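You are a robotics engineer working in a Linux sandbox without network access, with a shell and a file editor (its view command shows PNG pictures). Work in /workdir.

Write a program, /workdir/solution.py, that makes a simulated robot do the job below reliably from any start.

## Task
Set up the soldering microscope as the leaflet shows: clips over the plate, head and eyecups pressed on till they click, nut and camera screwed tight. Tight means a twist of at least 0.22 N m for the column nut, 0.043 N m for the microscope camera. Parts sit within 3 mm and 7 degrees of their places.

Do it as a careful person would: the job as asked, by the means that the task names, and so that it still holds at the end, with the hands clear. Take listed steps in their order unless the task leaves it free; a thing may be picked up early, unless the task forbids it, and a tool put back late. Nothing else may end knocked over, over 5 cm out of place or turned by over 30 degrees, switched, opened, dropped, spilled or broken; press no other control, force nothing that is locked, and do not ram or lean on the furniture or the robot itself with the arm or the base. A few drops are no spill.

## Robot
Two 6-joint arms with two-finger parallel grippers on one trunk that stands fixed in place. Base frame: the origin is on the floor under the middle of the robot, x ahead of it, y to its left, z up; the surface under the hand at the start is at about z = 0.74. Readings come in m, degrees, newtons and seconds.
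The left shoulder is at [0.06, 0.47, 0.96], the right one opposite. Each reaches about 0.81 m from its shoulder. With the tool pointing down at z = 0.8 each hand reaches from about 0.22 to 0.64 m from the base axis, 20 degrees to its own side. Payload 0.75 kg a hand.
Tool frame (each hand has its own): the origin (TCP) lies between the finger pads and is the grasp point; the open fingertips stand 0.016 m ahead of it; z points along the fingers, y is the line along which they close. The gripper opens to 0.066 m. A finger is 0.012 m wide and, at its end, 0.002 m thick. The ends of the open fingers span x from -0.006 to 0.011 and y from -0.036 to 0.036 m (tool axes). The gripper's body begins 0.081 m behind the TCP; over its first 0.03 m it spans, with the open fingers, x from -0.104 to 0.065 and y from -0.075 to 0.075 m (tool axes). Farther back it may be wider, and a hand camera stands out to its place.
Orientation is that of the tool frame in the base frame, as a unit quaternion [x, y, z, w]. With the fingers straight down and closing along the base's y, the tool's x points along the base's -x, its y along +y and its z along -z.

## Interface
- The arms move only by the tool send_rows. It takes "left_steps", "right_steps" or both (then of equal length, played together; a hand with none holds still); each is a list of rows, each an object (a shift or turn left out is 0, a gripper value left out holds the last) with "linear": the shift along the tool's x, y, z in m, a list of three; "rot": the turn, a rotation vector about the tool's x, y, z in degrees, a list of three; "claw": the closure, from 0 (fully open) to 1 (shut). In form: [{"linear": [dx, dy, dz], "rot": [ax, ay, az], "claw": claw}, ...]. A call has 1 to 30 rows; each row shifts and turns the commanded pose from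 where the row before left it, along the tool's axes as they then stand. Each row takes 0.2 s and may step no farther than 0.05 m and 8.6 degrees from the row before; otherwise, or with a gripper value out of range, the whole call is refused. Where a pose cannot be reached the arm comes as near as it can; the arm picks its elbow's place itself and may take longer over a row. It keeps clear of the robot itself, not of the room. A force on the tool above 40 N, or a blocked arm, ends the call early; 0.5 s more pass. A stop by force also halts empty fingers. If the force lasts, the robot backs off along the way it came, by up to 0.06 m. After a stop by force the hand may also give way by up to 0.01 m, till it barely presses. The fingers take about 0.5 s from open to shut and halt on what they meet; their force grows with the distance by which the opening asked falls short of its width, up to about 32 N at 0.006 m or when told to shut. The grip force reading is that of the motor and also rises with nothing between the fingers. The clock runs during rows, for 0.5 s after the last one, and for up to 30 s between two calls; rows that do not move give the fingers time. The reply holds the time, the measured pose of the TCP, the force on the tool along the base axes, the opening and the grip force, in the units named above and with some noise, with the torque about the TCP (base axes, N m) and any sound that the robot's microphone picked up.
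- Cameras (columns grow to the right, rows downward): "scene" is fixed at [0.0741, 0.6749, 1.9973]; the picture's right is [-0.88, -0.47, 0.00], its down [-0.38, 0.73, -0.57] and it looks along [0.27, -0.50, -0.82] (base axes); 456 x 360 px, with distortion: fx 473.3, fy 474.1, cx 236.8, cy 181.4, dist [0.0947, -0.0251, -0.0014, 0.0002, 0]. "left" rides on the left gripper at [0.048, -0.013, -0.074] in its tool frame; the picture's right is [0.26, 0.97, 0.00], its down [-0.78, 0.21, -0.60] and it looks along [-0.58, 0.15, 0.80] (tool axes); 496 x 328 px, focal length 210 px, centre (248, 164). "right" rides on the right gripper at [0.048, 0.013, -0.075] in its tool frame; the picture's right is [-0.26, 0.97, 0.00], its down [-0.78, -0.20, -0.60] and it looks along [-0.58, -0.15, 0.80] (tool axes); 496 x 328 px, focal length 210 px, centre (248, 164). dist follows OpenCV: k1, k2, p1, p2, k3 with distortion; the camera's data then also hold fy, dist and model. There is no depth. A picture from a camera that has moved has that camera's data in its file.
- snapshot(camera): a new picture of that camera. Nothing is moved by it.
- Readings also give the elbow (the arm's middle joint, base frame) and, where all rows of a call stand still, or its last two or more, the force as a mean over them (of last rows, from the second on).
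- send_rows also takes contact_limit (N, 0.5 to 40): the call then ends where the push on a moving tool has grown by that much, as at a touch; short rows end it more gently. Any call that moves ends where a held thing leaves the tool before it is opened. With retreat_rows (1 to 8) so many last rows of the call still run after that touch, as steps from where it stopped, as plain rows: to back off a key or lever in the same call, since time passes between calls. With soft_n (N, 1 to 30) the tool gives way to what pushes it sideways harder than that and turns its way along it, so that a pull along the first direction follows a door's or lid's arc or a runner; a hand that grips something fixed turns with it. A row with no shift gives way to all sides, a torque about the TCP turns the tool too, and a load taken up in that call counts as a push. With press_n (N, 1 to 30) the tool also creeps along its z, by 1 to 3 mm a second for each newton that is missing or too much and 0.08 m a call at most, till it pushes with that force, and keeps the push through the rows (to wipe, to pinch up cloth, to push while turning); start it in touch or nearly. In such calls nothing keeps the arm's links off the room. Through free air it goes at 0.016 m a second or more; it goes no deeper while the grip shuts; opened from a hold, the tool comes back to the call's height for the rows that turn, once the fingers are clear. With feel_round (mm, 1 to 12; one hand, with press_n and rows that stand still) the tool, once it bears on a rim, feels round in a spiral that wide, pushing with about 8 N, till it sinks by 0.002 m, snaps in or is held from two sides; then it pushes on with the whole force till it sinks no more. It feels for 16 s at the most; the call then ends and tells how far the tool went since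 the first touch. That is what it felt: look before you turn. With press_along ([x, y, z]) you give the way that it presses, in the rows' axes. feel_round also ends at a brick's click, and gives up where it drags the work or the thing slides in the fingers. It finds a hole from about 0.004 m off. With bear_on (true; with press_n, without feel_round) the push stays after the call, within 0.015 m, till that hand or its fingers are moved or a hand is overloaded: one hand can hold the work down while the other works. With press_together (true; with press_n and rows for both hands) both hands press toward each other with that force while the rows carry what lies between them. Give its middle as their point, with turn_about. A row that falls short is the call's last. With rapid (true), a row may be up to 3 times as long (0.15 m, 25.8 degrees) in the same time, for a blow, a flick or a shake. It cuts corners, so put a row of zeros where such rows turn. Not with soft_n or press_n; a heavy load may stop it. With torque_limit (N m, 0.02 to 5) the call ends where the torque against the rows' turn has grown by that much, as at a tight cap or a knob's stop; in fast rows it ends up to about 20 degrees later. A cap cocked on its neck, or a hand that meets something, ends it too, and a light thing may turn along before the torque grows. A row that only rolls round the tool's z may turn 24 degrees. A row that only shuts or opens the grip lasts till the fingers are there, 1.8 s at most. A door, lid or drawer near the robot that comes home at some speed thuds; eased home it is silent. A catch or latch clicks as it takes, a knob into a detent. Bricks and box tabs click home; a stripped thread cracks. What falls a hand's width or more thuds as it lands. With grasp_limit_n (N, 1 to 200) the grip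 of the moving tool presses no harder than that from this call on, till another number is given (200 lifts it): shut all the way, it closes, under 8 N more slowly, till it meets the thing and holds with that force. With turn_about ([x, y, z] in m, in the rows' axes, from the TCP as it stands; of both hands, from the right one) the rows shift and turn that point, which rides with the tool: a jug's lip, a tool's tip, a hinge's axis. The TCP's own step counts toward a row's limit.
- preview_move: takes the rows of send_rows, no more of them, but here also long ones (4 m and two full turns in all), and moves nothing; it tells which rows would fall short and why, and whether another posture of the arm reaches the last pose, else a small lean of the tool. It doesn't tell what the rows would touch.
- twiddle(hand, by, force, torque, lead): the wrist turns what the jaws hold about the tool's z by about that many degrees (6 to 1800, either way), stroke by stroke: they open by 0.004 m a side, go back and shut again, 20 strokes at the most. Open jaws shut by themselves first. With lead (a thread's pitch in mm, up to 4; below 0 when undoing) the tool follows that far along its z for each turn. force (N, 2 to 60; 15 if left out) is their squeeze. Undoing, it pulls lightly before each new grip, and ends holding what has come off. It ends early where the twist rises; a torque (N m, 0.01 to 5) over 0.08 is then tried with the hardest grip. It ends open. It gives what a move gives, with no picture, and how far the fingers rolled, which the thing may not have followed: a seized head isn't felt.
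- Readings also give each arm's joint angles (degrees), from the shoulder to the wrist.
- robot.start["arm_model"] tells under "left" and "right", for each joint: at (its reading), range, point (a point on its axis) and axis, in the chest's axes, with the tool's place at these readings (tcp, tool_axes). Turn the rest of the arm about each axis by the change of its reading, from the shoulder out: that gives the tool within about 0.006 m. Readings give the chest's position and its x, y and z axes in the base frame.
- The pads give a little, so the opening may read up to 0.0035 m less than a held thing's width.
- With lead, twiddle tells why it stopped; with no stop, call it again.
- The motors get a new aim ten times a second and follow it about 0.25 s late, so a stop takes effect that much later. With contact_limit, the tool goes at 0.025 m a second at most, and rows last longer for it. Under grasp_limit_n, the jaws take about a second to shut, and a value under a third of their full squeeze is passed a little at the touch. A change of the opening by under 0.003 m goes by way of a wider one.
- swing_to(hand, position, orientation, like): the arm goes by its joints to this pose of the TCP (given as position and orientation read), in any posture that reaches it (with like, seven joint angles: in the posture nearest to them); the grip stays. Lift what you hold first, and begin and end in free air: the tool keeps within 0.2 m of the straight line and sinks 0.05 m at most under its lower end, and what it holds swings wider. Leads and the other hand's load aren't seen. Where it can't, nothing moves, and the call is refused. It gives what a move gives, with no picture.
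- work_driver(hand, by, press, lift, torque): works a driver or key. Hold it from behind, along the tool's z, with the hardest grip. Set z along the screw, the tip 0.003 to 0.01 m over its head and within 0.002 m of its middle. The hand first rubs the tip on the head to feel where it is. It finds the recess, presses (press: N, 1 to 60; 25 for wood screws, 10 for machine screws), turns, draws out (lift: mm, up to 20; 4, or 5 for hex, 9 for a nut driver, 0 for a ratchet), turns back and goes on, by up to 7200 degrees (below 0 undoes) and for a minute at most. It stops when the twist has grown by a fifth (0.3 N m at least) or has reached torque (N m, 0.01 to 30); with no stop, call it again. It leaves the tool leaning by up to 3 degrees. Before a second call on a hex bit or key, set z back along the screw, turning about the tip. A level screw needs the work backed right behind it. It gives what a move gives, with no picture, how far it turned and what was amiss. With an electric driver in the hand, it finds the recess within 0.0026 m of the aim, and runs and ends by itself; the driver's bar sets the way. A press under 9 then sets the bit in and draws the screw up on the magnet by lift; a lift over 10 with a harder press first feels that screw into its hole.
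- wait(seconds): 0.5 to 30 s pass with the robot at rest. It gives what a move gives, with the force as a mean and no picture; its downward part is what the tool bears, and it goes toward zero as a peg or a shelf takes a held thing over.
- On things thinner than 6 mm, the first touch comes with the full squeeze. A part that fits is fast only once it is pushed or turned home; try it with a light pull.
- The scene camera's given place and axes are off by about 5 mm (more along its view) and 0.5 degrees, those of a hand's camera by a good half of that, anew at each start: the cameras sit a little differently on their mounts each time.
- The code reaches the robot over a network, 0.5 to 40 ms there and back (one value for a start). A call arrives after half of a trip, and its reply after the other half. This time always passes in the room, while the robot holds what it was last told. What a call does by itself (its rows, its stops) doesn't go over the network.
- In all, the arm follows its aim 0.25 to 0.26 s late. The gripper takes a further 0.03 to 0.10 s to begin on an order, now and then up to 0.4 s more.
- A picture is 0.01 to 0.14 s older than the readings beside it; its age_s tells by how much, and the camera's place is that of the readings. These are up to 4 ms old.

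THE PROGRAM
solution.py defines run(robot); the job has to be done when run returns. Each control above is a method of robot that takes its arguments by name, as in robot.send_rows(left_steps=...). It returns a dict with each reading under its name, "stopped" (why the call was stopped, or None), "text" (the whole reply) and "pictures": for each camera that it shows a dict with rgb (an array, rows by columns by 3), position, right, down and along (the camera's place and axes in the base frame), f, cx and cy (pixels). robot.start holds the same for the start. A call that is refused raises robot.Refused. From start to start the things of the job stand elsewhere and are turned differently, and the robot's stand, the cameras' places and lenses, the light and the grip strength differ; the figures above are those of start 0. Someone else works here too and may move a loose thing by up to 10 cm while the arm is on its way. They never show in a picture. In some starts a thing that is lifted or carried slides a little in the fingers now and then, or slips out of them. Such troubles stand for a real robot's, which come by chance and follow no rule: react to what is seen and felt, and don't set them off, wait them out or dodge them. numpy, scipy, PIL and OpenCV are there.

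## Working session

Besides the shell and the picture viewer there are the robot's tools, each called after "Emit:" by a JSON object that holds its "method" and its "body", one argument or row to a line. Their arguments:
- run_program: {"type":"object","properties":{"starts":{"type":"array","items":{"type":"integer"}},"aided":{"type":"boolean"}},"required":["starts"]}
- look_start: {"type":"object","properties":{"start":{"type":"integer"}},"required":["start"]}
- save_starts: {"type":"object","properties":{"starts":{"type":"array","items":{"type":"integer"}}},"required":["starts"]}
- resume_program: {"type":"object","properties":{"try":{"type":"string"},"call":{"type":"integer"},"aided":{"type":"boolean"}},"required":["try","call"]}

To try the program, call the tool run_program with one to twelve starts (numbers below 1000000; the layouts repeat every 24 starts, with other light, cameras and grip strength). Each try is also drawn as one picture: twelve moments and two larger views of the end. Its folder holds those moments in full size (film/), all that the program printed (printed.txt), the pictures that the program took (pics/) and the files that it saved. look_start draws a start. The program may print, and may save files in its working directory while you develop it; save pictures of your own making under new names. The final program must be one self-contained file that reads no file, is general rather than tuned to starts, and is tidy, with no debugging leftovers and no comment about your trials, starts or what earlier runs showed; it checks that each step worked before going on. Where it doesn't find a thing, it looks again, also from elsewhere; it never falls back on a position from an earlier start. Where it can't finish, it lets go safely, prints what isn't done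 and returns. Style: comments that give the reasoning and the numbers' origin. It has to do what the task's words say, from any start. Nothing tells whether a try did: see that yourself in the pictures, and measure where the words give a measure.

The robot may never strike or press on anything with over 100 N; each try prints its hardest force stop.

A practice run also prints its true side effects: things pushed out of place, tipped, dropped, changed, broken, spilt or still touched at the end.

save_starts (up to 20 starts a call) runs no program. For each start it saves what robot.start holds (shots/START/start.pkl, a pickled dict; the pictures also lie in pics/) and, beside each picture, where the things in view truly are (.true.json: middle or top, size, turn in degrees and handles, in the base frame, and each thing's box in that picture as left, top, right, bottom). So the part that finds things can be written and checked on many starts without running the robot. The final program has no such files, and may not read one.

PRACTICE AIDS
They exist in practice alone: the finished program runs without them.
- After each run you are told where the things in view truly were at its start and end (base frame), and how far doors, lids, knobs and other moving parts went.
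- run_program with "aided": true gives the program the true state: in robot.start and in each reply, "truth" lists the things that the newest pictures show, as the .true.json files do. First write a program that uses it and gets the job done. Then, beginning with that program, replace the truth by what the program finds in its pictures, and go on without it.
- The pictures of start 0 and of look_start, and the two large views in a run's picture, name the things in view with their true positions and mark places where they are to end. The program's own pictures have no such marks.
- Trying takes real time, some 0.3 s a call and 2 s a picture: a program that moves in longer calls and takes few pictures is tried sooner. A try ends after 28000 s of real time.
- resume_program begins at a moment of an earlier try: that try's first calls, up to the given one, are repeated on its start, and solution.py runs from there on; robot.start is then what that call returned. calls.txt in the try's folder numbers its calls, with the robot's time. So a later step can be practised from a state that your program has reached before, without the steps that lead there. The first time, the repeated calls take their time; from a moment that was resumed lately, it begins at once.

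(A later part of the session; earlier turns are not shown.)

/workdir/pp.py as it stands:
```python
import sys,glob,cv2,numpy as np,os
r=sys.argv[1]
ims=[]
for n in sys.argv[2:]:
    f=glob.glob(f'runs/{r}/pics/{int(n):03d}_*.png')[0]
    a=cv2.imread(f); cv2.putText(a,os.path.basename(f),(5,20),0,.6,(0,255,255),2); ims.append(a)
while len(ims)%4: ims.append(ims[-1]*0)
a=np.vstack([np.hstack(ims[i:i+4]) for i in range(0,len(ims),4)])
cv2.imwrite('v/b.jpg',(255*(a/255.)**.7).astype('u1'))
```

```bash
cd /workdir && wc -l src/*; cat src/k_sk*
```

```text
   122 src/a_geom.py
    89 src/b_kin.py
   166 src/c_mesh.py
    90 src/d_shapes.py
   153 src/da_kit.py
   282 src/e_vision.py
    72 src/f_scene.py
   406 src/g_arm.py
   192 src/h_survey.py
   304 src/i_find.py
   239 src/j_plan.py
   488 src/k_skills.py
   147 src/l_screw.py
   238 src/m_job.py
  2988 total


# ---------------------------------------------------------------- taking a part up

class Lost(Trouble):
    """A part is not where it was believed to be."""


def measure_hold(arm, view, slid):
    """Fits the held part to a picture; `slid` scales how far it may have moved in the fingers. Unless that fit convinces,
    others begin farther off; the less likely their pose, the more of the part's edges they must find."""
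    part, in_hand = arm.held, Thing(arm.held.shape, inv(arm.cal.mount) @ arm.hold)
    before, pinch = in_hand.T, inv(arm.cal.mount) @ pose(None, apply(arm.hold, arm.grasp.pinch))
    things, units = [thing for thing in arm.scene.things if thing is not part], np.repeat([MM, DEG], 3)
    # The pads fix it across them, and it turns most easily about the line between them.
    doubt = np.array([slid, 0.4, slid, 0.5 + 0.7 * slid, 2.5 * slid, 0.5 + 0.7 * slid])
    if part.shape is CLIP and abs(unit(in_hand.middle) @ before[:3, 2]) < 0.3:
        in_hand.shape = POINTERS[CLIP][0]       # edge on, the leaf blurs into a line too thick for it
    view.near.append(in_hand)

    def judged(T, reaches):
        in_hand.T = T
        prior = information(pinch, doubt[:3], doubt[3:], T[:3, :3] @ arm.grasp.pinch)
        share, count = fit([view], things, {in_hand: prior}, (), reaches)[in_hand]
        off = difference(inv(pinch) @ in_hand.T @ inv(before) @ pinch, np.eye(4)) / (doubt * units)
        return (share - 0.3) * count / (count + 30) - 0.04 * np.log1p(off @ off), (share, count), in_hand.T

    results = [judged(before, (4, 2, 2))]
    share = results[0][1][0]
    pitches = (0, -10, 10, -22, 22) * int(share < 0.75) + (-35, 35, -48, 48) * int(share < 0.55 and slid >= 1)
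    rolls = (-3, 3, -6, 6, -9, 9, -12, 12) * int(share < 0.5 and part.shape is HEAD)           # its port rolls between the pads
    for swing in [turn(EY, pitch) for pitch in pitches] + [turn(arm.hold[:3, 2], roll) for roll in rolls]:
        in_hand.T = pinch @ swing @ inv(pinch) @ before
        outline, steps = Outline(view, things, [in_hand], most=100), arm.rng.normal(size=(300, 6)) * [2, 0.5, 2, 2.5, 4, 2.5] * units
        motions = pinch @ poses(Rotation.from_rotvec(steps[:, 3:]).as_matrix(), steps[:, :3]) @ inv(pinch)
        if len(outline.uv) >= 10:
            results.append(judged(motions[edge_scores(view, outline, motions).argmax()] @ in_hand.T, (3, 2)))
    _, found, in_hand.T = max(results, key=lambda result: result[0])
    in_hand.shape, arm.hold = part.shape, arm.cal.mount @ in_hand.T
    return found


def find_stand(scene, views, things):
    """The stand is loose on the board. Seeks it where it was and farther off, and returns the share of its edges then found."""
    stand, before, results = scene.stand, scene.stand.T, []
    marks, doubt = scene.marks + [part for part in scene.parts if part.mounted], information(before, (15, 15, 0.01), (0.01, 0.01, 8))
    for reaches in ((5, 3, 2), (28, 16, 8, 4, 2)):
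        stand.T = before
        results.append((fit(views, things, {stand: doubt}, marks, reaches)[stand][0], stand.T))
    stand.T = max(results, key=lambda result: result[0])[1]
    return max(share for share, _ in results)


def observe(arm, loose, earlier=(), slid=1.0, reaches=(5, 3, 2)):
    """Takes a picture and fits the held part, the camera and the loose things to it.
    Returns the view and the share of edges found of each thing."""
    scene, view, part = arm.scene, arm.look(), arm.held
    info, view.info = view.info / 2, None
    found = {} if part is None else {part: measure_hold(arm, view, slid)}
    # Work shifts the stand on the board and swings the focus arm on its column, each with all that it bears.
    bases = {scene.stand: information(scene.stand.T, (0.3, 0.3, 0.01), (0.01, 0.01, 0.15))}
    bases.update({thing: information(thing.T, 0.05, (0.03, 0.03, 0.3)) for thing in scene.parts if thing.shape is ARM and thing.mounted})
    view.info, marks = info, scene.marks + [thing for thing in scene.parts if thing.mounted]
    things = [thing for thing in scene.things if thing is not part]
    found.update(fit([*earlier, view], things, {**bases, **loose}, marks, reaches))
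    share, count = found[scene.stand]
    if count > 100 and share < 0.35 and find_stand(scene, [view], things) > share + 0.25:
        raise Trouble("the stand has slid")
    arm.local = view.T @ inv(arm.cal.tool(view.q) @ arm.cal.mount)
    if part is not None:
        part.T = arm.tool() @ arm.hold
    return view, found


def check_ground(scene, view, part):
    """Others move things here. A patch near the work that no known part explains ends the step, unless it was
    looked into before. Shadows make dark patches of up to 4 cm2, and glare white ones of up to 20."""
    votes, depth = evidence(view, scene)
    for colour, least in enumerate([22e-4] + [6e-4] * 6):
        rows, columns = np.nonzero(cv2.morphologyEx(np.uint8((votes[..., colour] > 0.5) & (depth > 0)), cv2.MORPH_OPEN, np.ones((9, 9))))
        points = apply(view.T, view.rays(np.c_[columns, rows]) * depth[rows, columns, None])
        near = np.linalg.norm((points - part.middle)[:, :2], axis=1) < 0.11
        for spot in scene.looked_into + scene.unexplained:
            near &= np.linalg.norm(points - spot, axis=1) > 0.06
        if ((depth[rows, columns][near] / view.f) ** 2).sum() > least:
            scene.unexplained.append(points[near].mean(0))
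            raise Trouble(f"something has been put beside the {part.name}")


def forget(scene, part):
    scene.parts.remove(part)
    part.fasten(None)


def lose(scene, part, how):
    forget(scene, part)
    return Lost(f"the {part.name} {how}")


def sight(arm, part, shift_mm, turn_deg, reaches, earlier=()):
    """Fits a part that may be off by so much: along its lie, across it and upright. Returns the view and the share of its edges found."""
    doubt = information(turn(EZ, heading(part.T[:3, 2])), shift_mm, turn_deg, part.T[:3, :3] @ part.shape.middle)
    view, found = observe(arm, {part: doubt}, earlier, reaches=reaches)
    return view, found[part][0]


def likely_poses(part, scene):
    """Where a loose part may be and how far off, the likeliest first. Looks from one side tell little of height and tilt,
    least of all for a clip, whose end mirrors the table; so what lies about flat is first taken to lie quite flat."""
    near, flat, clip = (7, 4, 2, 2), levelled(part, scene), part.shape is CLIP
    aside, up, tilt, turned = part.offset()
    if clip and aside < 4 * MM and abs(up) < 5 * MM and tilt < 15:          # in its hole; a wide search would end on its shadow
        return [(part.seat @ turn(EZ, turned), 1.2, (3, 3, 8), near), (part.T, 1.5, 5, near)]
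    options = [(part.T, 2, (5, 1.5, 5) if clip else 5, near), (part.T, 6, 12, (16, 10, 5, 3, 2))]
    off = difference(flat @ pose(None, part.shape.middle), part.T @ pose(None, part.shape.middle))
    if abs(off[2]) < 4 * MM and np.linalg.norm(off[3:]) < (20 if clip else 6) * DEG and not np.ptp(scene.ground(apply(flat, part.skin))):
        rolls = abs(flat[2, 2]) < 0.5 and not clip
        options.insert(0, (flat, (2.5, 2.5, 0.4), (5 if rolls else 0.7, 0.7, 5), near))
    return options


def locate(arm, part, earlier=()):
    """Refines a part's pose from near by, or finds that it has gone. A mounted one can only turn and rise."""
    if part.mounted:
        part.settle(part.offset()[1])
        view, share = sight(arm, part, 1, (1, 1, 12), (10, 6, 3, 2))
        if share < 0.3:
            raise lose(arm.scene, part, "does not show where it should")
        return view
    before, results = part.T, []
    for part.T, *doubt in likely_poses(part, arm.scene):
        view, share = sight(arm, part, *doubt, earlier)
        results.append((share - 0.04 * len(results), part.T, arm.local, view))
        if share > 0.58:
            break
    share, part.T, arm.local, view = max(results, key=lambda result: result[0])
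    if share < 0.42:
        part.T = before
        raise lose(arm.scene, part, "is not where it was")
    if part.shape is ZOOM:
        repoint(part, pointer_votes(part, [*earlier, view], arm.scene), 0.15)
    if part.shape is CAMERA and not earlier:
        info, view.info = view.info, None
        find_ring(part, [view], arm.scene)
        view.info = info
    return view


def repoint(part, votes, lead):
    """Turns a part to where its leaf or key shows clearly, and by some lead better than about where it was thought."""
    if votes.max() > max(0.28, votes[[-1, 0, 1]].max() + lead):
        part.T = part.T @ turn(EZ, 2 * votes.argmax())


def points_right(arm, part, rng):
    """Measures the direction of a seated part's leaf or key, which shows well only from above. Nothing holds
    a clip to its direction, and its leaf must show; a key may be hidden, and beside its slot it is 20 degrees off at least."""
    scene, spot = arm.scene, apply(part.T, POINTERS[part.shape][1].middle)
    q = outlooks(arm, np.tile(spot, (1500, 1)), rng.uniform(0.11, 0.17, 1500), rng)
    q = q[arm.gaps(q, arm.opening) > 18 * MM]
    rays = unit((arm.cal.tool(q) @ arm.cal.mount)[:, :3, 3] - spot)
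    in_view = scene.clearance(spot + rays[:, None] * np.arange(12, 100, 8)[:, None] * MM, 0) > 2 * MM
    merit, votes = in_view + rays[:, 2] - 0.1 * np.abs(q - arm.q).max(1), np.zeros(180)
    for _ in range(min(4, len(q))):
        best = merit.argmax()
        merit -= (rays @ rays[best]) ** 30
        try:
            arm.travel(q[best])
        except NoWay:
            continue
        votes += pointer_votes(part, [observe(arm, {})[0]], scene)
        if votes.max() > 0.4:
            break
    repoint(part, votes, -1)
    if abs(part.offset()[3]) > (3.5 if part.shape is CLIP else 12) or part.shape is CLIP and votes.max() < 0.28 and votes[0] < 0:
        part.fasten(None)
    else:
        part.settle()
    return part.mounted


def is_seated(arm, part):
    """Whether a part that was let go sits in its place. One picture tells little of depth and tilt, so a
    free fit that strays still counts if the part fits the picture about as well in its seat, or has clicked."""
    height = part.short if part.tight else 0
    freely = sight(arm, part, 2, 4, (7, 4, 2, 2))[1]
    seen, (aside, up, tilt, _) = part.T, part.offset()
    part.settle(height)
    if not (freely > 0.45 and aside < 2.5 * MM and abs(up - height) < 2.5 * MM and tilt < 5):
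        if sight(arm, part, 0.8, (1, 1, 3), (4, 2, 2))[1] < max(freely - 0.2, 0.4) and not part.clicked:
            part.fasten(None)
            part.T = seen
            locate(arm, part)
            return False
        part.settle(height)
    return True


def widest_opening(arm, part, tools):
    """How far the fingers can be open at these poses without coming much nearer to the part's neighbours, and the gap then left."""
    q, openings = arm.angles(np.array(tools)), np.minimum(arm.grasp.span + np.array([60, 24, 16, 12, 9]) * MM, arm.WIDEST)
    if np.isnan(q).any():
        raise NoWay(f"the {arm.side} arm does not reach the {part.name}")
    gaps = np.array([arm.gaps(q, opening, skip=[part], tips=2 * MM).min() for opening in openings])
    return openings[np.argmax(gaps >= min(gaps.max() - 0.5 * MM, 8 * MM))], gaps.max()


def close_in(arm, part, aim, opening=None):
    """Brings the open fingers round a part, to the pose that `aim` gives for where it is seen."""
    def tool(back):
        tips = apply(aim(), hand_balls(arm.grasp.span)[:, :3])
        low = (tips[:, 2] - arm.scene.ground(tips)).min()
        return moved(aim(), max(1 * MM - low, 0) * EZ) @ at(z=-back)

    def look(*earlier):
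        planned = apply(part.T, part.skin)
        view = locate(arm, part, earlier)
        if np.linalg.norm(apply(part.T, part.skin) - planned, axis=1).max() > 9 * MM and not (earlier and part.mounted):
            raise Trouble(f"the {part.name} lies otherwise than it seemed to")
        return view

    wide = opening or widest_opening(arm, part, [tool(45), tool(20)])[0]
    if wide < arm.opening - 3 * MM:
        arm.grip(wide)
    arm.travel(tool(45))
    if wide > arm.opening + 3 * MM:
        arm.grip(wide)
    first = look()
    if not part.mounted:
        check_ground(arm.scene, first, part)
    arm.engaged = part
    arm.line(tool(20), 8 * MM)
    look(first)
    if not opening:
        opening, gap = widest_opening(arm, part, [tool(10), aim()])
        if gap < 0.5 * MM:
            raise Trouble(f"there is no room for the fingers beside the {part.name}")
        opening = min(opening, arm.grasp.span + 24 * MM)
    if opening < arm.opening - 3 * MM:
        arm.grip(opening)
    if arm.reach(tool(8), 5 * MM) > 5 * MM:
        raise Trouble(f"something bars the way to the {part.name}")
    miss = arm.reach(tool(0), 3 * MM)
    above = arm.tool()[2, 3] - tool(0)[2, 3]
    if miss > 2 * MM and 0 < above < 2 * MM:            # a fingertip drags on the ground: once more, a little higher
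        arm.line(moved(arm.tool(), 3 * MM * EZ), 3 * MM, free=False)
        miss = arm.reach(moved(tool(0), (above + 0.7 * MM) * EZ), 3 * MM)
    if miss > 3.5 * MM:
        raise Trouble(f"the fingers do not get round the {part.name}")


def withdraw(arm):
    """Opens the fingers and backs them away from a part."""
    part, here = arm.engaged, arm.tool()
    opening = min(widest_opening(arm, part, [here])[0], arm.grasp.span + 16 * MM)
    arm.held = None
    if arm.opening < opening - 2 * MM:
        arm.grip(opening)
    arm.slack.forget(1)
    arm.engaged = None
    if abs((inv(here) @ arm.tool())[1, 3]) > (opening - arm.grasp.span) / 2 - 1.5 * MM:
        arm.retreat(here @ at(z=-1), 2 * MM, free=False)    # the freed hand has sprung aside, and a finger would drag the part
    arm.retreat(here @ at(z=-12), 4 * MM, free=False)
    arm.retreat(here @ at(z=-40), 12 * MM)


def take(arm, part, grasp):
    """Grasps a part and lifts it clear."""
    arm.grasp = grasp
    close_in(arm, part, lambda: part.T @ grasp.T)
    # Closing centres the part between the pads and squares it to them; along them it stays as it was.
    seen = difference(inv(arm.tool()) @ part.T @ pose(None, grasp.pinch), inv(grasp.T) @ pose(None, grasp.pinch))
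    hold = twist(inv(grasp.T) @ pose(None, grasp.pinch), seen * [1, 0, 1, 0, 1, 0]) @ pose(None, -grasp.pinch)
    arm.grip(0)
    if not grasp.least < arm.opening < grasp.width + 2.5 * MM:
        raise Trouble(f"the fingers missed the {part.name}")
    if arm.opening < part.width + MM:
        hold = hold @ turn(EZ, grasp.swing)
    arm.held, arm.hold, arm.source, arm.retried = part, hold, part.T, 0
    arm.slack.forget(1)
    lift_clear(arm)
    check_hold(arm, {}, 1.5)


def lift_clear(arm):
    """Draws the held part out of its seat, or up from the bench and from what holds it there."""
    part = arm.held
    aside, up, tilt, _ = part.offset()
    if part.caught:
        return
    if aside < 8 * MM and tilt < 20 and -5 * MM < up < part.entry + 10 * MM:
        arm.retreat(moved(arm.tool(), (part.entry + 20 * MM - up) * part.seat[:3, 2]), 5 * MM, free=False)
    elif apply(part.T, part.skin)[:, 2].min() < TABLE_Z + 35 * MM:
        arm.hoist(30 * MM)


def sink(arm):
    """Lowers the held part as far as it and the hand stay clear, if that brings it to the bench. Returns whether it did."""
    part, balls, drops = arm.held, hand_balls(round(arm.opening, 3)), np.arange(0, 300, 2) * MM
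    skin = apply(part.T, part.skin)
    points = np.vstack([skin, apply(arm.tool(), balls[:, :3])]) - drops[:, None, None] * EZ
    drop = drops[np.argmax(arm.scene.clearance(points, np.r_[np.zeros(len(skin)), balls[:, 3]], [part]) < 0)]
    if (skin[:, 2] - arm.scene.ground(skin)).min() - drop > 10 * MM:
        return False
    arm.retreat(moved(arm.tool(), -drop * EZ), 4 * MM, free=False)
    return apply(part.T, part.skin)[:, 2].min() < skin[:, 2].min() - drop + 8 * MM


def check_hold(arm, loose, slid):
    """Makes sure that the part is still in the fingers, and measures how. Returns the view."""
    part = arm.held
    if arm.opening <= max(arm.grasp.least - 2 * MM, min(arm.grasp.least, MM)):
        arm.held = arm.engaged = None
        raise lose(arm.scene, part, "slipped out of the fingers")
    return observe(arm, loose, slid=slid, reaches=(6, 3, 2))[0]


# ---------------------------------------------------------------- putting it in its place

class Placing:
    """A held part on its way into a seat or onto a rest. Heights are measured from there along the way in."""

    def __init__(self, arm, site, final):
        self.arm, self.part, self.site, self.final = arm, arm.held, site, final
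        self.parent = self.part.parent if final else arm.scene.stand
        self.entry, self.short = site.entry, self.part.short * final
        costs = site.rate(arm, site.T @ site.variants @ inv(arm.hold), arm.grasp.span)
        if costs.min() == np.inf:
            raise NoWay(f"as it is held, the {self.part.name} cannot be put there")
        self.on_parent = inv(self.parent.T) @ site.T @ site.variants[costs.argmin()]
        self.way_on_parent = self.parent.T[:3, :3].T @ site.way

    @property
    def goal(self):
        return self.parent.T @ self.on_parent

    @property
    def way(self):
        return self.parent.T[:3, :3] @ self.way_on_parent

    @property
    def height(self):
        return (self.part.T[:3, 3] - self.goal[:3, 3]) @ self.way

    def tool(self, height, aside=(0, 0), spin=0):
        return moved(self.goal @ shift(*aside) @ turn(EZ, spin), height * self.way) @ inv(self.arm.hold)

    def look(self, slid):
        """Higher up, the play of the seats below adds up; the part that takes this one is fitted within that play.
        A part that has swung in the fingers asks for another pose of the hand, which must be free too."""
        arm, parent, loose = self.arm, self.parent, {}
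        if parent.shape not in (STAND, ARM):
            parent.settle()
            loose = {parent: information(parent.T, (0.7, 0.7, 0.4), (0.4, 0.4, 1), parent.T[:3, :3] @ parent.shape.middle)}
        view, q = check_hold(arm, loose, slid), arm.angles(self.tool(self.short))
        if arm.room(q) > 0 and arm.gaps(q[None], arm.opening, skip=[self.part], tips=3 * MM)[0] < -3 * MM and not self.part.clicked:
            raise NoWay(f"as it is held now, the {self.part.name} leaves no room for the hand")
        return view

    def approach(self):
        self.arm.travel(self.tool(self.entry + 22 * MM))
        view = self.look(1.5)
        if not self.final:
            check_ground(self.arm.scene, view, self.part)
        self.arm.line(self.tool(self.entry + 9 * MM), 5 * MM)
        self.look(0.5)

    def touch(self):
        self.arm.line(self.tool(self.entry + 3.5 * MM), 2.5 * MM)
        self.arm.line(self.tool(self.entry - 5.5 * MM), 2 * MM, free=False)

    def enter(self):
        """Lowers the part past the seat's mouth. On the rim it is stirred; if that fails, it is lifted and aimed anew."""
        arm, inside = self.arm, max(self.entry - 2.8 * MM, self.short + 1.0 * MM)
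        for attempt in range(5):
            self.touch()
            if self.height > inside:
                self.stir(3 + attempt / 2, (2 + attempt / 2) * MM)
            if self.height < inside:
                return
            arm.line(self.tool(self.entry + 9 * MM), 4 * MM, free=False)
            self.look(1)
        raise Trouble(f"the {self.part.name} does not go in")

    def find_slot(self):
        """A key that the fingers hide may be some degrees off. It meets its slot's rim 5.6 mm up, and twisting
        to and fro there finds the slot from 4 degrees away; that is tried farther and farther to both sides."""
        for change in np.diff([0, 0, 0, -5, 5, -10, 10, 0]):
            self.arm.hold = self.arm.hold @ turn(EZ, -change)
            for height in (9.5 * MM, -1.5 * MM):
                self.arm.line(self.tool(height), 3 * MM, free=False)
            if self.height > 2.5 * MM:
                self.stir(3, 1.3 * MM, 3.5)
                self.arm.line(self.tool(-2 * MM), 3 * MM, free=False)
                self.look(1)
            if self.height < 2.5 * MM:
                return
        raise Trouble(f"the key of the {self.part.name} does not find its slot")

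    def lower(self):
        """Slides the part down until it stops. At a rest the fingertips may meet the ground a few mm before the part does.
        One that was pressed beside its seat has swung aside in the fingers."""
        arm, near_enough = self.arm, np.clip(self.entry / 5, 2 * MM, 4 * MM) if self.final else 5 * MM
        if self.height > self.short + 14 * MM:
            arm.line(self.tool(self.short + 9 * MM), 8 * MM, free=False)
        if self.final and self.part.shape is ZOOM:
            self.look(0.7)
            self.find_slot()
        arm.line(self.tool(self.short - 3 * MM), 3 * MM, free=False)
        for attempt in range(4):
            self.look(1)
            if self.site.exact and angle_between(self.part.T[:3, 2], self.goal[:3, 2]) > 13:
                break
            if self.final and self.part.tight and self.height < self.short - 2.2 * MM:
                raise Trouble(f"the {self.part.name} sinks deeper than its thread would let it")
            if self.height < self.short + near_enough:
                return
            self.stir(3 + attempt, (1 + attempt) * MM, 0 if self.part.round else 3 + attempt)
            arm.line(self.tool(max(self.height - 9 * MM, self.short - 3 * MM)), 3 * MM, free=False)
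        raise Trouble(f"the {self.part.name} sticks")

    def stir(self, newtons, radius, spin=0.0, turns=2, beyond=0.0):
        """Presses while the hand circles about the aim and twists to and fro; the soft arm lets the seat guide the part."""
        u = np.arange(1, 7 * turns + 2) / (7 * turns + 1)
        swell, angle = np.minimum(1, 2.5 * np.sin(np.pi * u)), 2 * np.pi * turns * u
        path = self.arm.angles(np.array([self.tool(self.height, k * radius * np.array([np.cos(a), np.sin(a)]),
                                                   k * (beyond + spin * np.sin(1.5 * a))) for k, a in zip(swell, angle)]))
        if np.isnan(path).any():
            raise NoWay(f"the {self.arm.side} arm does not reach that far")
        self.arm.play(path, push=self.arm.torque(path, -newtons * self.way, np.zeros(3)), free=False)

    def press(self):
        """Presses harder and harder until the catch is heard, short of a stop by force. The force's line meets that
        between the pads, or the part would swing about it. Each step takes back what the soft wrist has strayed, or it
        would tip the part: a low part has centred the hand, but a tall one tilts, so its hand is led over the seat."""
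        arm, part, strayed = self.arm, self.part, 0
        start = self.tool(self.height) if arm.grasp.pinch[2] > 30 * MM else arm.tool()
        across = unit(np.cross(start[:3, 1], part.T[:3, :3] @ arm.grasp.pinch))
        way = self.way - (self.way @ across) * across
        for newtons in (5, 9, 13, 16, 19, 21, 23, 24):
            astray = arm.q - arm.angles(moved(start, (arm.tool() - start)[:3, 3] @ self.way * self.way))
            if part.clicked or newtons > part.catch or np.linalg.norm(arm.reply[arm.side + "_wrist_force"]) > 30 \
                    or not np.linalg.norm(arm.chain.jacobian(arm.q)[:3] @ astray) < 8 * MM:
                break
            strayed, path = strayed + astray * (newtons > 5), np.tile(arm.q, (6, 1))
            arm.play(path, arm.torque(path, -newtons * way, np.zeros(3)) - STIFFNESS * (strayed + astray), free=False)
        if part.caught and self.height < 0:     # nothing goes deeper than home: the fingers have slid
            part.T = moved(part.T, -self.height * self.way)
            arm.hold = inv(arm.tool()) @ part.T

    def square(self):
        """Turns the part to its direction. It may roll between the pads, so each go is followed by a look;
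        and the soft wrist gives, so each go aims up to a degree farther beyond."""
        for attempt in range(4):
            turned = self.part.offset()[3]
            if abs(turned) > 1.3:
                self.stir(1, 0, turns=1, beyond=-np.clip(turned, -attempt, attempt))
                self.look(3)

    def click(self):
        """Sets the part on its catch and presses it home. From the rim it would slide off, so there it is stirred or aimed anew."""
        arm, part = self.arm, self.part

        def on_rim():                           # a picture may err by a mm, so the test gets milder
            return not part.clicked and self.height > self.entry - (1.3 - 0.3 * attempt) * MM

        for attempt in range(5):
            if not part.caught:
                self.touch()
                self.look(0.7)
            for _ in range(2):
                if on_rim():
                    self.stir(2, (2 + attempt / 2) * MM)
                    self.look(2)
            if not on_rim():
                self.square()
                if not part.clicked:
                    self.stir(2, 0, turns=1)
                self.press()
                self.stir(1, 0, turns=1)
                self.look(2)
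                aside, up, tilt, _ = part.offset()
                if part.clicked or aside < 3 * MM and -3 * MM < up < 0.5 * MM and tilt < 3 and attempt > 2:
                    return self.square()
            if not part.caught:
                arm.line(self.tool(self.entry + 9 * MM), 4 * MM, free=False)
                self.look(1.5)
        raise Trouble(f"the {part.name} does not click")
```

```bash
cd /workdir; grep -n -i "click" runs/070_start177/calls.txt | cut -c1-200 | head; sed -n 1,5p runs/070_start177/calls.txt | cut -c1-200; cat src/da_kit.py; grep -n "def pointer_votes" -A28 src/*.py; ls runs/070_start177/pics | grep png | sed -n 150,408p | tr '\n' ' '
```

```text
1 3.3 s swing_to
2 6.6 s send_rows
3 7.3 s swing_to
4 10.7 s send_rows
5 10.7 s snapshot


# ---------------------------------------------------------------- the leaflet's steps

def about(height, axis, degrees):
    return at(z=height) @ turn(axis, degrees) @ at(z=-height)


ANY_SIDE, SQUARE = range(0, 360, 15), (0, 90, 180, 270)
PAD_MIDDLE, FINGERTIP = 3, 16.2                 # the pads' middle along the tool's x and their end along its z, mm
MAKESHIFT = 10                                  # the rank of a grasp that is too unsure for seating a part
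# A low part far away asks for all the lean that keeps the hand camera off the bench: 48 degrees.
LEANS = np.r_[-165:-60:15, -60:61:10, 75:181:15, -45, 45, -48, 48]


class Part(Thing):
    """A loose part and how it is mounted. Lengths are given in mm.

    key:     the colour by which it is looked for
    mass:    in kg, from the arm's sag under it
    seat:    the thing that takes it, and its pose there
    entry:   how far above that pose it first meets its seat
    width:   what the fingers close on
    grips:   points (x, z) to pinch it at, each with the fingertips' reach past that point and, where the part
             is thinner there, its width; the best first
    sides:   the directions in which the fingers can lean
    makeshifts: grasps that only serve to carry it to a rest, each as a grip with its width, side and roll
    spins:   turns about its axis that change nothing; `flip`: a turn over that changes nothing
    twins:   poses that a picture may confuse with the true one
    short:   how far above its place it stops until it is pressed or screwed home
    tight:   the twist in N m that it is to be screwed to
    catch:   the greatest push in N that it may need to click home
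    """

    def __init__(self, name, shape, key, mass, seat, entry, width, grips, sides=(0,), makeshifts=(), spins=(0,), flip=None,
                 twins=(), short=0.0, tight=None, catch=0):
        super().__init__(shape, np.eye(4), name)
        self.key, (self.parent, self.on_parent), self.entry, self.width = key, seat, entry * MM, width * MM
        self.mass, self.spins, self.flip, self.twins = mass, turns(EZ, spins), flip, np.array(twins)
        self.short, self.tight, self.catch, self.round = short * MM, tight, catch, len(spins) > 4
        self.skin, self.clicked, self.done = shape.surface(80)[0], False, False
        self.radius = np.linalg.norm(self.skin[:, :2], axis=1).max()
        self.grasps = self.admitted([Grasp(self, rank, lean, *(*grip, width)[:4], side)
                                     for rank, grip in enumerate(grips) for side in sides for lean in LEANS]
                                    + [Grasp(self, MAKESHIFT, lean, *grip) for grip in makeshifts for lean in LEANS])

    @property
    def seat(self):
        return self.parent.T @ self.on_parent

    @property
    def mounted(self):
        return self.base is not None

    @property
    def caught(self):
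        """The head's catch holds even half way, before it clicks; lifting it then would draw out the zoom body."""
        aside, up, tilt, _ = self.offset()
        return self.shape is HEAD and aside < 6 * MM and -12 * MM < up < 0.7 * self.short and tilt < 12

    def offset(self):
        """How far it is from its seat: aside and up in m, tilted and turned in degrees."""
        D = inv(self.seat) @ self.T
        if self.flip is not None and D[2, 2] < 0:
            D = D @ self.flip
        turned = 0 if self.round else wrap(heading(D[:, 0]), 360 / len(self.spins))
        return np.hypot(*D[:2, 3]), D[2, 3], angle_between(D[:3, 2], EZ), turned

    def settle(self, height=0.0):
        """A seat fixes place and tilt better than a picture does; only the turn about the axis is kept as seen."""
        turned = 0 if self.shape is ZOOM else heading((inv(self.seat) @ self.T)[:, 0])      # a key holds the zoom body
        self.T = self.seat @ shift(z=height) @ turn(EZ, turned)
        self.fasten(self.parent)

    def admitted(self, grasps):
        """Those grasps in which the fingers, shut or open, meet the part with their pads alone."""
        skin = self.shape.surface(500)[0]
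        x, y, z = np.moveaxis(carry(np.linalg.inv([grasp.T for grasp in grasps]), skin) / MM, -1, 0)
        left, right, inner, outer = (np.interp(z, FINGER_SECTIONS[:, 0], column) for column in FINGER_SECTIONS.T[1:])
        beyond = np.abs(y) - np.array([[grasp.width] for grasp in grasps]) / MM / 2
        swept = (z < FINGERTIP + 1) & (x > left - 0.5) & (x < right + 0.5) & (beyond > inner + 0.6) & (beyond < outer + 8)
        return [grasp for grasp, bad in zip(grasps, swept.any(1) | (z < -70).any(1)) if not bad]


class Grasp:
    """The tool's pose in a part's axes. The fingers close across the part's axis, unless rolled, and lean from it.
    They open beyond `span`, and read between `least` and `width` once shut, since the pads give up to 3.5 mm.
    A square that is taken askew may `swing` flat between them."""

    def __init__(self, part, rank, lean, x, z, reach, width, side, roll=0):
        self.rank, self.lean, self.side, self.pinch, self.width = rank, lean, side, np.array([x, 0, z]) * MM, width * MM
        self.least = max(min(self.width, part.width) - 5 * MM, MM) if width > 3.5 else -np.inf
        self.span, self.swing = max(self.width, part.width), wrap(side, 90) * (rank == MAKESHIFT)
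        self.T = at(x, 0, z) @ turn(EX, roll) @ turn(EZ, side) @ turn(EY, 180 - lean) @ at(-PAD_MIDDLE, 0, reach - FINGERTIP)
        self.cost = 0.7 * rank + min(abs(lean) / 25, 2 + abs(lean) / 90) + 5 * abs(self.swing) * part.radius

    def gap(self, points):
        """How many mm some points of the part stay clear of fingers that shut from 12 mm away."""
        x, y, z = (apply(inv(self.T), points) / MM).T
        left, right, inner, outer = (np.interp(z, FINGER_SECTIONS[:, 0], column) for column in FINGER_SECTIONS.T[1:])
        beyond = np.abs(y) - self.width / MM / 2
        return np.max([z - FINGERTIP, left - x, x - right, inner - beyond, beyond - outer - 12], 0).min()


def askew(z, reach, width, sides=range(15, 90, 15)):
    """Grasps on a square toward its corners, whose radius is 3 mm."""
    return [(0, z, reach, (width - 6) * np.sqrt(2) * np.cos((side % 90 - 45) * DEG) + 6, side) for side in sides]


def kit(stand):
    """The parts in the leaflet's order."""
    def column(height):
        return stand, at(65, 0, height)

    def clip(y):
        leaf = turn(EZ, heading((-25, -y)))     # from its hole toward the plate's middle
        return Part("stage clip", CLIP, STEEL, 0.01, (stand, at(-15, y, 10.4) @ leaf), 9.4, 13, [(0, 27, 2.5), (0, 5.5, 3, 4.8)],
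                    ANY_SIDE, [(22, 19.8, 3, 0.8, 0, roll) for roll in (90, -90)], twins=[about(19.8, EX, 180)])

    def eyepiece(mouth):
        return Part("eyepiece", EYEPIECE, BLACK, 0.06, (head, mouth @ at(z=-21)), 21, 29.8, [(0, 33, 6), (0, 35, 4)],
                    spins=ANY_SIDE, twins=[about(32, EX, 180)])

    def cup(under):
        return Part("eyecup", CUP, GREEN, 0.01, (under, at(z=42.9)), 7.1, 35.4, [(0, 9, 4), (0, 10.5, 3)],
                    spins=ANY_SIDE, twins=[about(7.8, EX, 180)], short=2.5, catch=13)

    plate = Part("stage plate", PLATE, BLUE, 0.03, (stand, at(-40, 0, 19.8)), 2.4, 60, [(0, 7, 2.5), (0, 7.5, 1.5)],
                 spins=ANY_SIDE, flip=about(5, EX, 180))
    spacer = Part("long spacer", SPACER, BLACK, 0.05, column(33.8), 136.2, 34, [(0, 62, 8), (0, 50, 8), (0, 37, 8)],
                  makeshifts=askew(62, 8, 34), spins=SQUARE, flip=about(37.5, EX, 180))
    arm = Part("focus arm", ARM, BLACK, 0.2, column(108.8), 61.2, 44.6, [(-10, 40, 8), (-5, 38, 8), (0, 30, 8)], (0, 180),
               askew(49.5, 2, 44.6, grid((90, 270), (-30, -15, 0, 15, 30)).sum(1)))
    collar = Part("red collar", COLLAR, RED, 0.01, column(158.8), 11.2, 34.2, [(0, 7, 3), (0, 8.5, 2)],
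                  makeshifts=askew(7, 3, 34.2) + [(9, 8.5, 2, 34.2, 0)], spins=SQUARE, flip=about(6.1, EX, 180))
    nut = Part("column nut", NUT, BLACK, 0.02, column(170.8), 13.7, 37.4, [(0, 10.5, 3.5), (0, 12, 2.5)],
               spins=ANY_SIDE, short=8, tight=0.22)
    light = Part("ring light", LIGHT, YELLOW, 0.04, (arm, at(-105, 0, -6.1)), 19.5, 58.8, [(0, 25, 2.5), (0, 26, 1.5)], spins=ANY_SIDE)
    zoom = Part("zoom body", ZOOM, BLACK, 0.2, (arm, at(-105, 0, -10.8)), 33.7, 57, [(0, 57, 6), (0, 66, 8)], ANY_SIDE)
    # Screwing the camera on takes up the play of key and column, 3 degrees clockwise; a third of that is allowed for.
    head = Part("microscope head", HEAD, BLACK, 0.15, (zoom, at(z=82.3) @ turn(EZ, 1)), 8, 29.6,
                [(11, 50, 8), (11, 53, 5)], ANY_SIDE, short=5, catch=24)
    beside_port = np.array([point for point in HEAD.surface(4000)[0] if np.hypot(point[0] - 11 * MM, point[1]) > 17 * MM])
    for grasp in head.grasps:                   # a finger that grazes an eyepiece tube turns the head about its round port
        grasp.cost += max(2.5 - grasp.gap(beside_port), 0)
    eyepieces = [eyepiece(mouth) for mouth in EYE_TUBES]
    adapter = Part("camera adapter", ADAPTER, NAVY, 0.05, (head, at(11, 0, 37.4)), 21, 29.8, [(0, 38, 8), (0, 41, 4)],
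                   spins=ANY_SIDE, twins=[about(35.7, EX, 180)])
    camera = Part("microscope camera", CAMERA, RED, 0.08, (adapter, at(z=51.4)), 4.9, 39.2, [(0, 27, 8)],
                  makeshifts=askew(29, 8, 39.2), spins=SQUARE, short=2.4, tight=0.043,
                  twins=[about(25.3, *way) for way in ((EX, 90), (EX, -90), (EY, 90), (EY, -90), (EX, 180))])
    return [plate, clip(50), clip(-50), spacer, arm, collar, nut, light, zoom, head,
            *eyepieces, *map(cup, eyepieces), adapter, camera]
src/i_find.py:180:def pointer_votes(part, views, scene):
src/i_find.py-181-    """For each turn of a part, in steps of 2 degrees: how much the pictures' edges speak for or against its leaf
src/i_find.py-182-    or key being there. Where that would be hidden they say nothing; one clear picture gives about 0.4."""
src/i_find.py-183-    body, pointer = POINTERS[part.shape]
src/i_find.py-184-    others, votes = [t for t in scene.things if t is not part] + [Thing(body, part.T)], np.zeros((18, 10))
src/i_find.py-185-    for view in views:
src/i_find.py-186-        for sector in range(len(votes)):
src/i_find.py-187-            tried = Thing(pointer, part.T @ turn(EZ, 20 * sector + 9))
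src/i_find.py-188-            outline, seen = Outline(view, others + [tried], [tried], spacing=1.5), inv(view.T) @ tried.T
src/i_find.py-189-            if len(outline.uv):
src/i_find.py-190-                scores = edge_scores(view, outline, seen @ turns(EZ, range(-9, 10, 2)) @ inv(seen), 1.0)
src/i_find.py-191-                votes[sector] += (scores - 0.3) * min(len(outline.uv) / 30, 1)
src/i_find.py-192-    return votes.ravel()
src/i_find.py-193-
src/i_find.py-194-
src/i_find.py-195-def red_misfit(part, views, scene):
src/i_find.py-196-    """The camera is nearly a cube, and its steel ring shows poorly against the bench, but well where it hides the red.
src/i_find.py-197-    Returns the share of the red pixels, seen or expected, that are not both."""
src/i_find.py-198-    wrong, red = 0, 1
src/i_find.py-199-    for view in views:
src/i_find.py-200-        reach = 1.2 * part.shape.radius * view.f / np.linalg.norm(part.middle - view.T[:3, 3])
src/i_find.py-201-        uv = view.project(part.middle) + grid(*[np.linspace(-reach, reach, 60)] * 2)
src/i_find.py-202-        uv, placed = uv[view.inside(uv)], view.placed([t for t in scene.things if t is not part] + [part])
src/i_find.py-203-        _, colour, which = cast(view, placed, uv)
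src/i_find.py-204-        clear = ~np.isin(which, [k for k, (thing, _) in enumerate(placed) if thing in view.near])
src/i_find.py-205-        seen, expected = (tint(rgb[clear])[:, 0] > 1.3 for rgb in (lookup(view.rgb, uv), colour))
src/i_find.py-206-        wrong, red = wrong + (seen ^ expected).sum(), red + (seen | expected).sum()
src/i_find.py-207-    return wrong / red
src/i_find.py-208-
1326_right.png 1328_right.png 1333_right.png 1337_right.png 133_left.png 1341_right.png 1343_right.png 1348_right.png 1351_right.png 1353_right.png 1357_right.png 1361_right.png 1367_left.png 1369_left.png 1375_left.png 1377_left.png 137_left.png 1384_left.png 1399_left.png 139_left.png 1412_left.png 1426_left.png 1439_left.png 1452_left.png 1465_left.png 146_left.png 1472_left.png 1473_left.png 1480_left.png 149_left.png 151_left.png 153_left.png 157_left.png 163_left.png 167_left.png 169_left.png 171_left.png 178_right.png 180_right.png 182_right.png 188_left.png 190_left.png 192_left.png 196_left.png 198_left.png 205_left.png 210_left.png 212_left.png 216_left.png 220_left.png 223_left.png 228_left.png 230_left.png 238_left.png 242_left.png 244_left.png 246_left.png 250_left.png 256_left.png 258_left.png 266_left.png 270_left.png 272_left.png 277_left.png 281_left.png 287_right.png 288_right.png 290_right.png 298_right.png 301_right.png 303_right.png 307_right.png 311_right.png 314_right.png 318_right.png 324_left.png 326_left.png 332_left.png 336_left.png 338_left.png 343_left.png 347_left.png 351_left.png 353_left.png 359_left.png 363_left.png 365_left.png 370_left.png 374_left.png 378_left.png 380_left.png 387_left.png 391_left.png 393_left.png 397_left.png 401_left.png 402_left.png 406_left.png 408_left.png 416_left.png 419_left.png 421_left.png 426_left.png 430_left.png 434_left.png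 436_left.png 449_left.png 458_left.png 468_left.png 477_left.png 486_left.png 496_left.png 505_left.png 516_left.png 525_left.png 534_left.png 545_left.png 554_left.png 563_left.png 582_left.png 600_left.png 619_left.png 627_left.png 634_left.png 636_left.png 641_left.png 644_left.png 646_left.png 651_left.png 655_left.png 661_right.png 663_right.png 669_right.png 673_right.png 675_right.png 679_right.png 685_right.png 690_right.png 695_right.png 697_right.png 700_right.png 704_right.png 705_right.png 708_right.png 711_right.png 714_right.png 718_right.png 721_right.png 723_right.png 729_right.png 732_right.png 734_right.png 737_right.png 739_right.png 741_right.png 743_right.png 746_right.png 748_right.png 750_right.png 752_right.png 755_right.png 757_right.png 760_right.png 762_right.png 765_right.png 767_right.png 769_right.png 771_right.png 774_right.png 776_right.png 778_right.png 780_right.png 782_right.png 786_right.png 788_right.png 791_right.png 793_right.png 795_right.png 797_right.png 800_right.png 802_right.png 804_right.png 807_right.png 810_right.png 812_right.png 814_right.png 816_right.png 819_right.png 821_right.png 823_right.png 825_right.png 828_right.png 830_right.png 832_right.png 834_right.png 836_right.png 839_right.png 841_right.png 843_right.png 847_right.png 851_right.png 854_right.png 856_right.png 861_left.png 863_left.png 866_left.png 871_right.png 874_right.png 876_right.png 882_right.png 885_right.png 887_right.png 890_right.png 892_right.png 895_right.png 897_right.png 900_right.png 902_right.png 904_right.png 906_right.png 909_right.png 911_right.png 913_right.png 915_right.png 918_right.png 920_right.png 922_right.png 924_right.png 927_right.png 929_right.png 931_right.png 933_right.png 935_right.png 939_right.png 941_right.png 944_right.png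 947_right.png 949_right.png 951_right.png 954_right.png 956_right.png 958_right.png 960_right.png 963_right.png 965_right.png 967_right.png 969_right.png 972_right.png 974_right.png 976_right.png 978_right.png 981_right.png 983_right.png 985_right.png 987_right.png 989_right.png 993_right.png 995_right.png 998_right.png 
```

View /workdir/runs/070_start177/film.png

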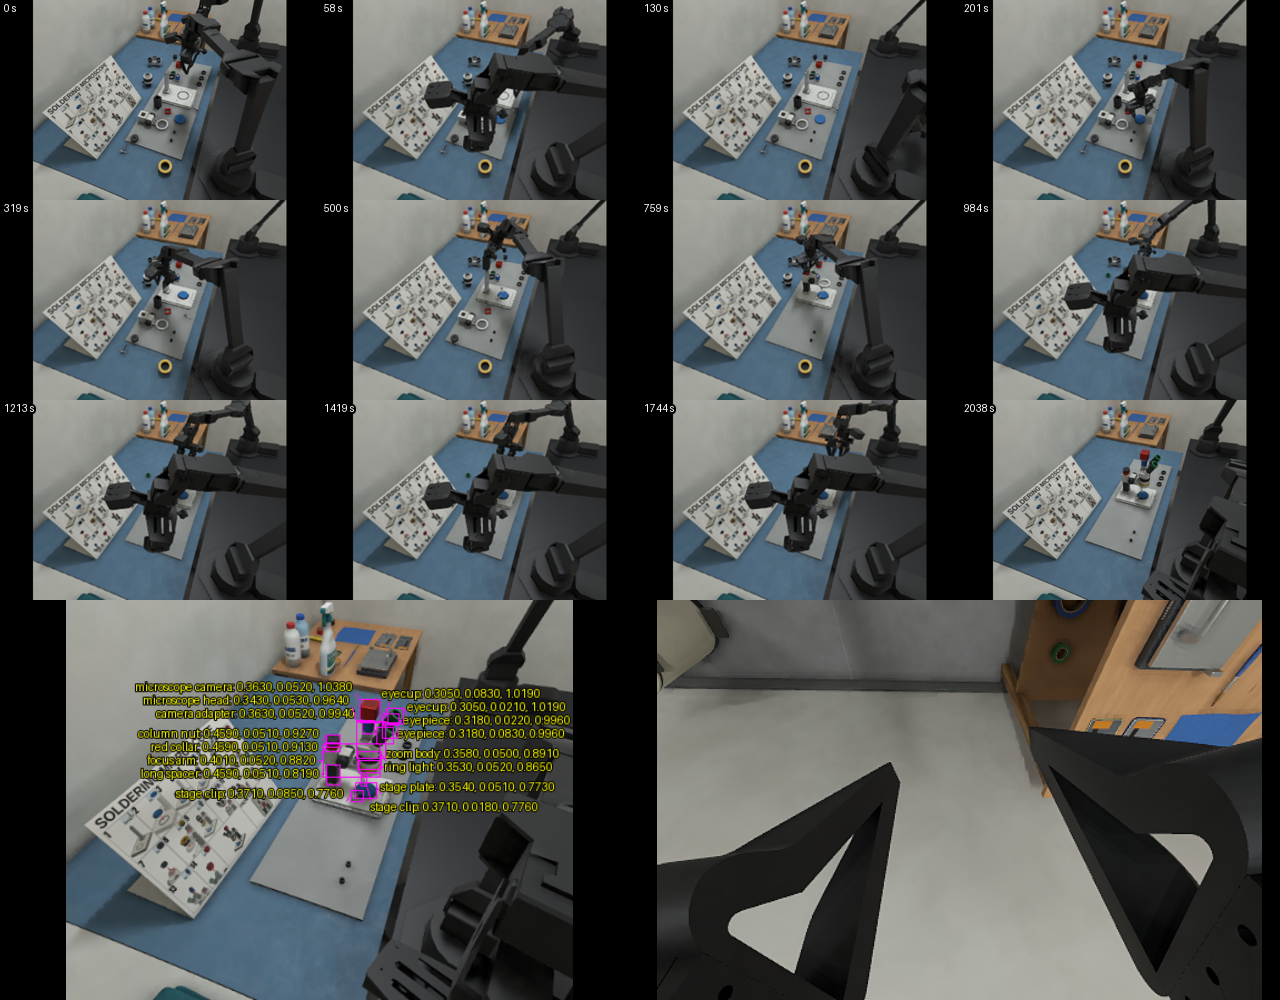

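```bash
cd /workdir && python pp.py 070_start177 655 679 685 690 695 697 700 704 705 708 711 714 718 721 723 729 732 734 737 739 && sed -n '640,740p' runs/070_start177/calls.txt | tr '\n' ';'; grep -n "ZOOM\b" src/d_shapes.py; grep -n "POINTERS =" -B3 -A5 src/*.py
```

```text
640 942.6 s send_rows;641 942.6 s snapshot;642 945.0 s send_rows;643 946.5 s send_rows;644 950.0 s send_rows;645 951.2 s send_rows;646 951.2 s snapshot;647 953.8 s send_rows;648 953.8 s snapshot;649 957.6 s send_rows;650 958.7 s send_rows;651 958.7 s snapshot;652 960.4 s send_rows;653 961.5 s send_rows;654 962.6 s send_rows;655 962.6 s snapshot;656 962.8 s snapshot;657 963.8 s swing_to;658 967.1 s send_rows;659 967.1 s snapshot;660 968.0 s swing_to;661 974.4 s send_rows;662 974.4 s snapshot;663 975.3 s swing_to;664 981.5 s send_rows;665 981.5 s snapshot;666 982.4 s swing_to;667 983.9 s send_rows;668 983.9 s snapshot;669 984.9 s swing_to;670 987.6 s send_rows;671 987.6 s snapshot;672 989.0 s send_rows;673 989.0 s snapshot;674 990.3 s send_rows;675 991.4 s send_rows;676 992.5 s send_rows;677 994.1 s send_rows;678 995.5 s send_rows;679 995.5 s snapshot;680 996.4 s swing_to;681 1001.0 s send_rows;682 1001.0 s snapshot;683 1002.4 s send_rows;684 1002.4 s snapshot;685 1004.0 s send_rows;686 1005.3 s send_rows;687 1005.4 s snapshot;688 1009.2 s send_rows;689 1009.2 s snapshot;690 1013.1 s send_rows;691 1013.1 s snapshot;692 1014.3 s send_rows;693 1014.3 s snapshot;694 1015.6 s send_rows;695 1017.1 s send_rows;696 1017.1 s snapshot;697 1021.0 s send_rows;698 1021.1 s snapshot;699 1024.9 s send_rows;700 1024.9 s snapshot;701 1026.2 s send_rows;702 1026.2 s snapshot;703 1027.6 s send_rows;704 1029.3 s send_rows;705 1029.3 s snapshot;706 1033.1 s send_rows;707 1033.1 s snapshot;708 1037.0 s send_rows;709 1037.0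 s snapshot;710 1038.2 s send_rows;711 1038.2 s snapshot;712 1039.5 s send_rows;713 1041.2 s send_rows;714 1041.2 s snapshot;715 1045.0 s send_rows;716 1045.0 s snapshot;717 1048.8 s send_rows;718 1048.8 s snapshot;719 1050.1 s send_rows;720 1050.1 s snapshot;721 1051.1 s send_rows;722 1052.6 s send_rows;723 1052.6 s snapshot;724 1056.5 s send_rows;725 1056.5 s snapshot;726 1060.3 s send_rows;727 1060.3 s snapshot;728 1062.2 s send_rows;729 1062.2 s snapshot;730 1064.1 s wait;731 1064.1 s snapshot;732 1065.5 s send_rows;733 1066.3 s swing_to;734 1067.2 s send_rows;735 1067.2 s snapshot;736 1068.6 s send_rows;737 1068.6 s snapshot;738 1069.9 s send_rows;739 1071.4 s send_rows;740 1071.4 s snapshot;34:ZOOM = Shape(*BARREL, KEY)
35:POINTERS = {CLIP: (Shape(*POST), Shape(LEAF)), ZOOM: (Shape(*BARREL), Shape(KEY))}      # round bodies and what sticks out of them
src/d_shapes.py-32-          lathe([(0, 78, STEEL), (17.4, 78, STEEL), (17.4, 88.6, STEEL), (16.4, 89.6, STEEL), (12.9, 89.6, GLASS), (0, 89.6, GLASS)]))
src/d_shapes.py-33-KEY = block(8, 3.7, 34.5, 43.2, BLACK, at(32.6))
src/d_shapes.py-34-ZOOM = Shape(*BARREL, KEY)
src/d_shapes.py:35:POINTERS = {CLIP: (Shape(*POST), Shape(LEAF)), ZOOM: (Shape(*BARREL), Shape(KEY))}      # round bodies and what sticks out of them
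src/d_shapes.py-36-EYE_TUBES = [at(-31.8, y, 65.1) @ turn(EY, -30) for y in (31, -31)]          # their mouths
src/d_shapes.py-37-HEAD = Shape(tube(17.8, 26.6, 0, 12, BLACK), block(25.9, 47, 11, 36.4, WHITE, corner=8.3, bevel=1.5),
src/d_shapes.py-38-             tube(12, 14.8, 33, 58.4, STEEL, at(11), 1.4),
src/d_shapes.py-39-             *[solid for T in EYE_TUBES
src/d_shapes.py-40-               for solid in (tube(12, 14.8, -20.8, 0, BLACK, T, 1.2), rod(14.8, -42, -20.8, WHITE, T))])
```

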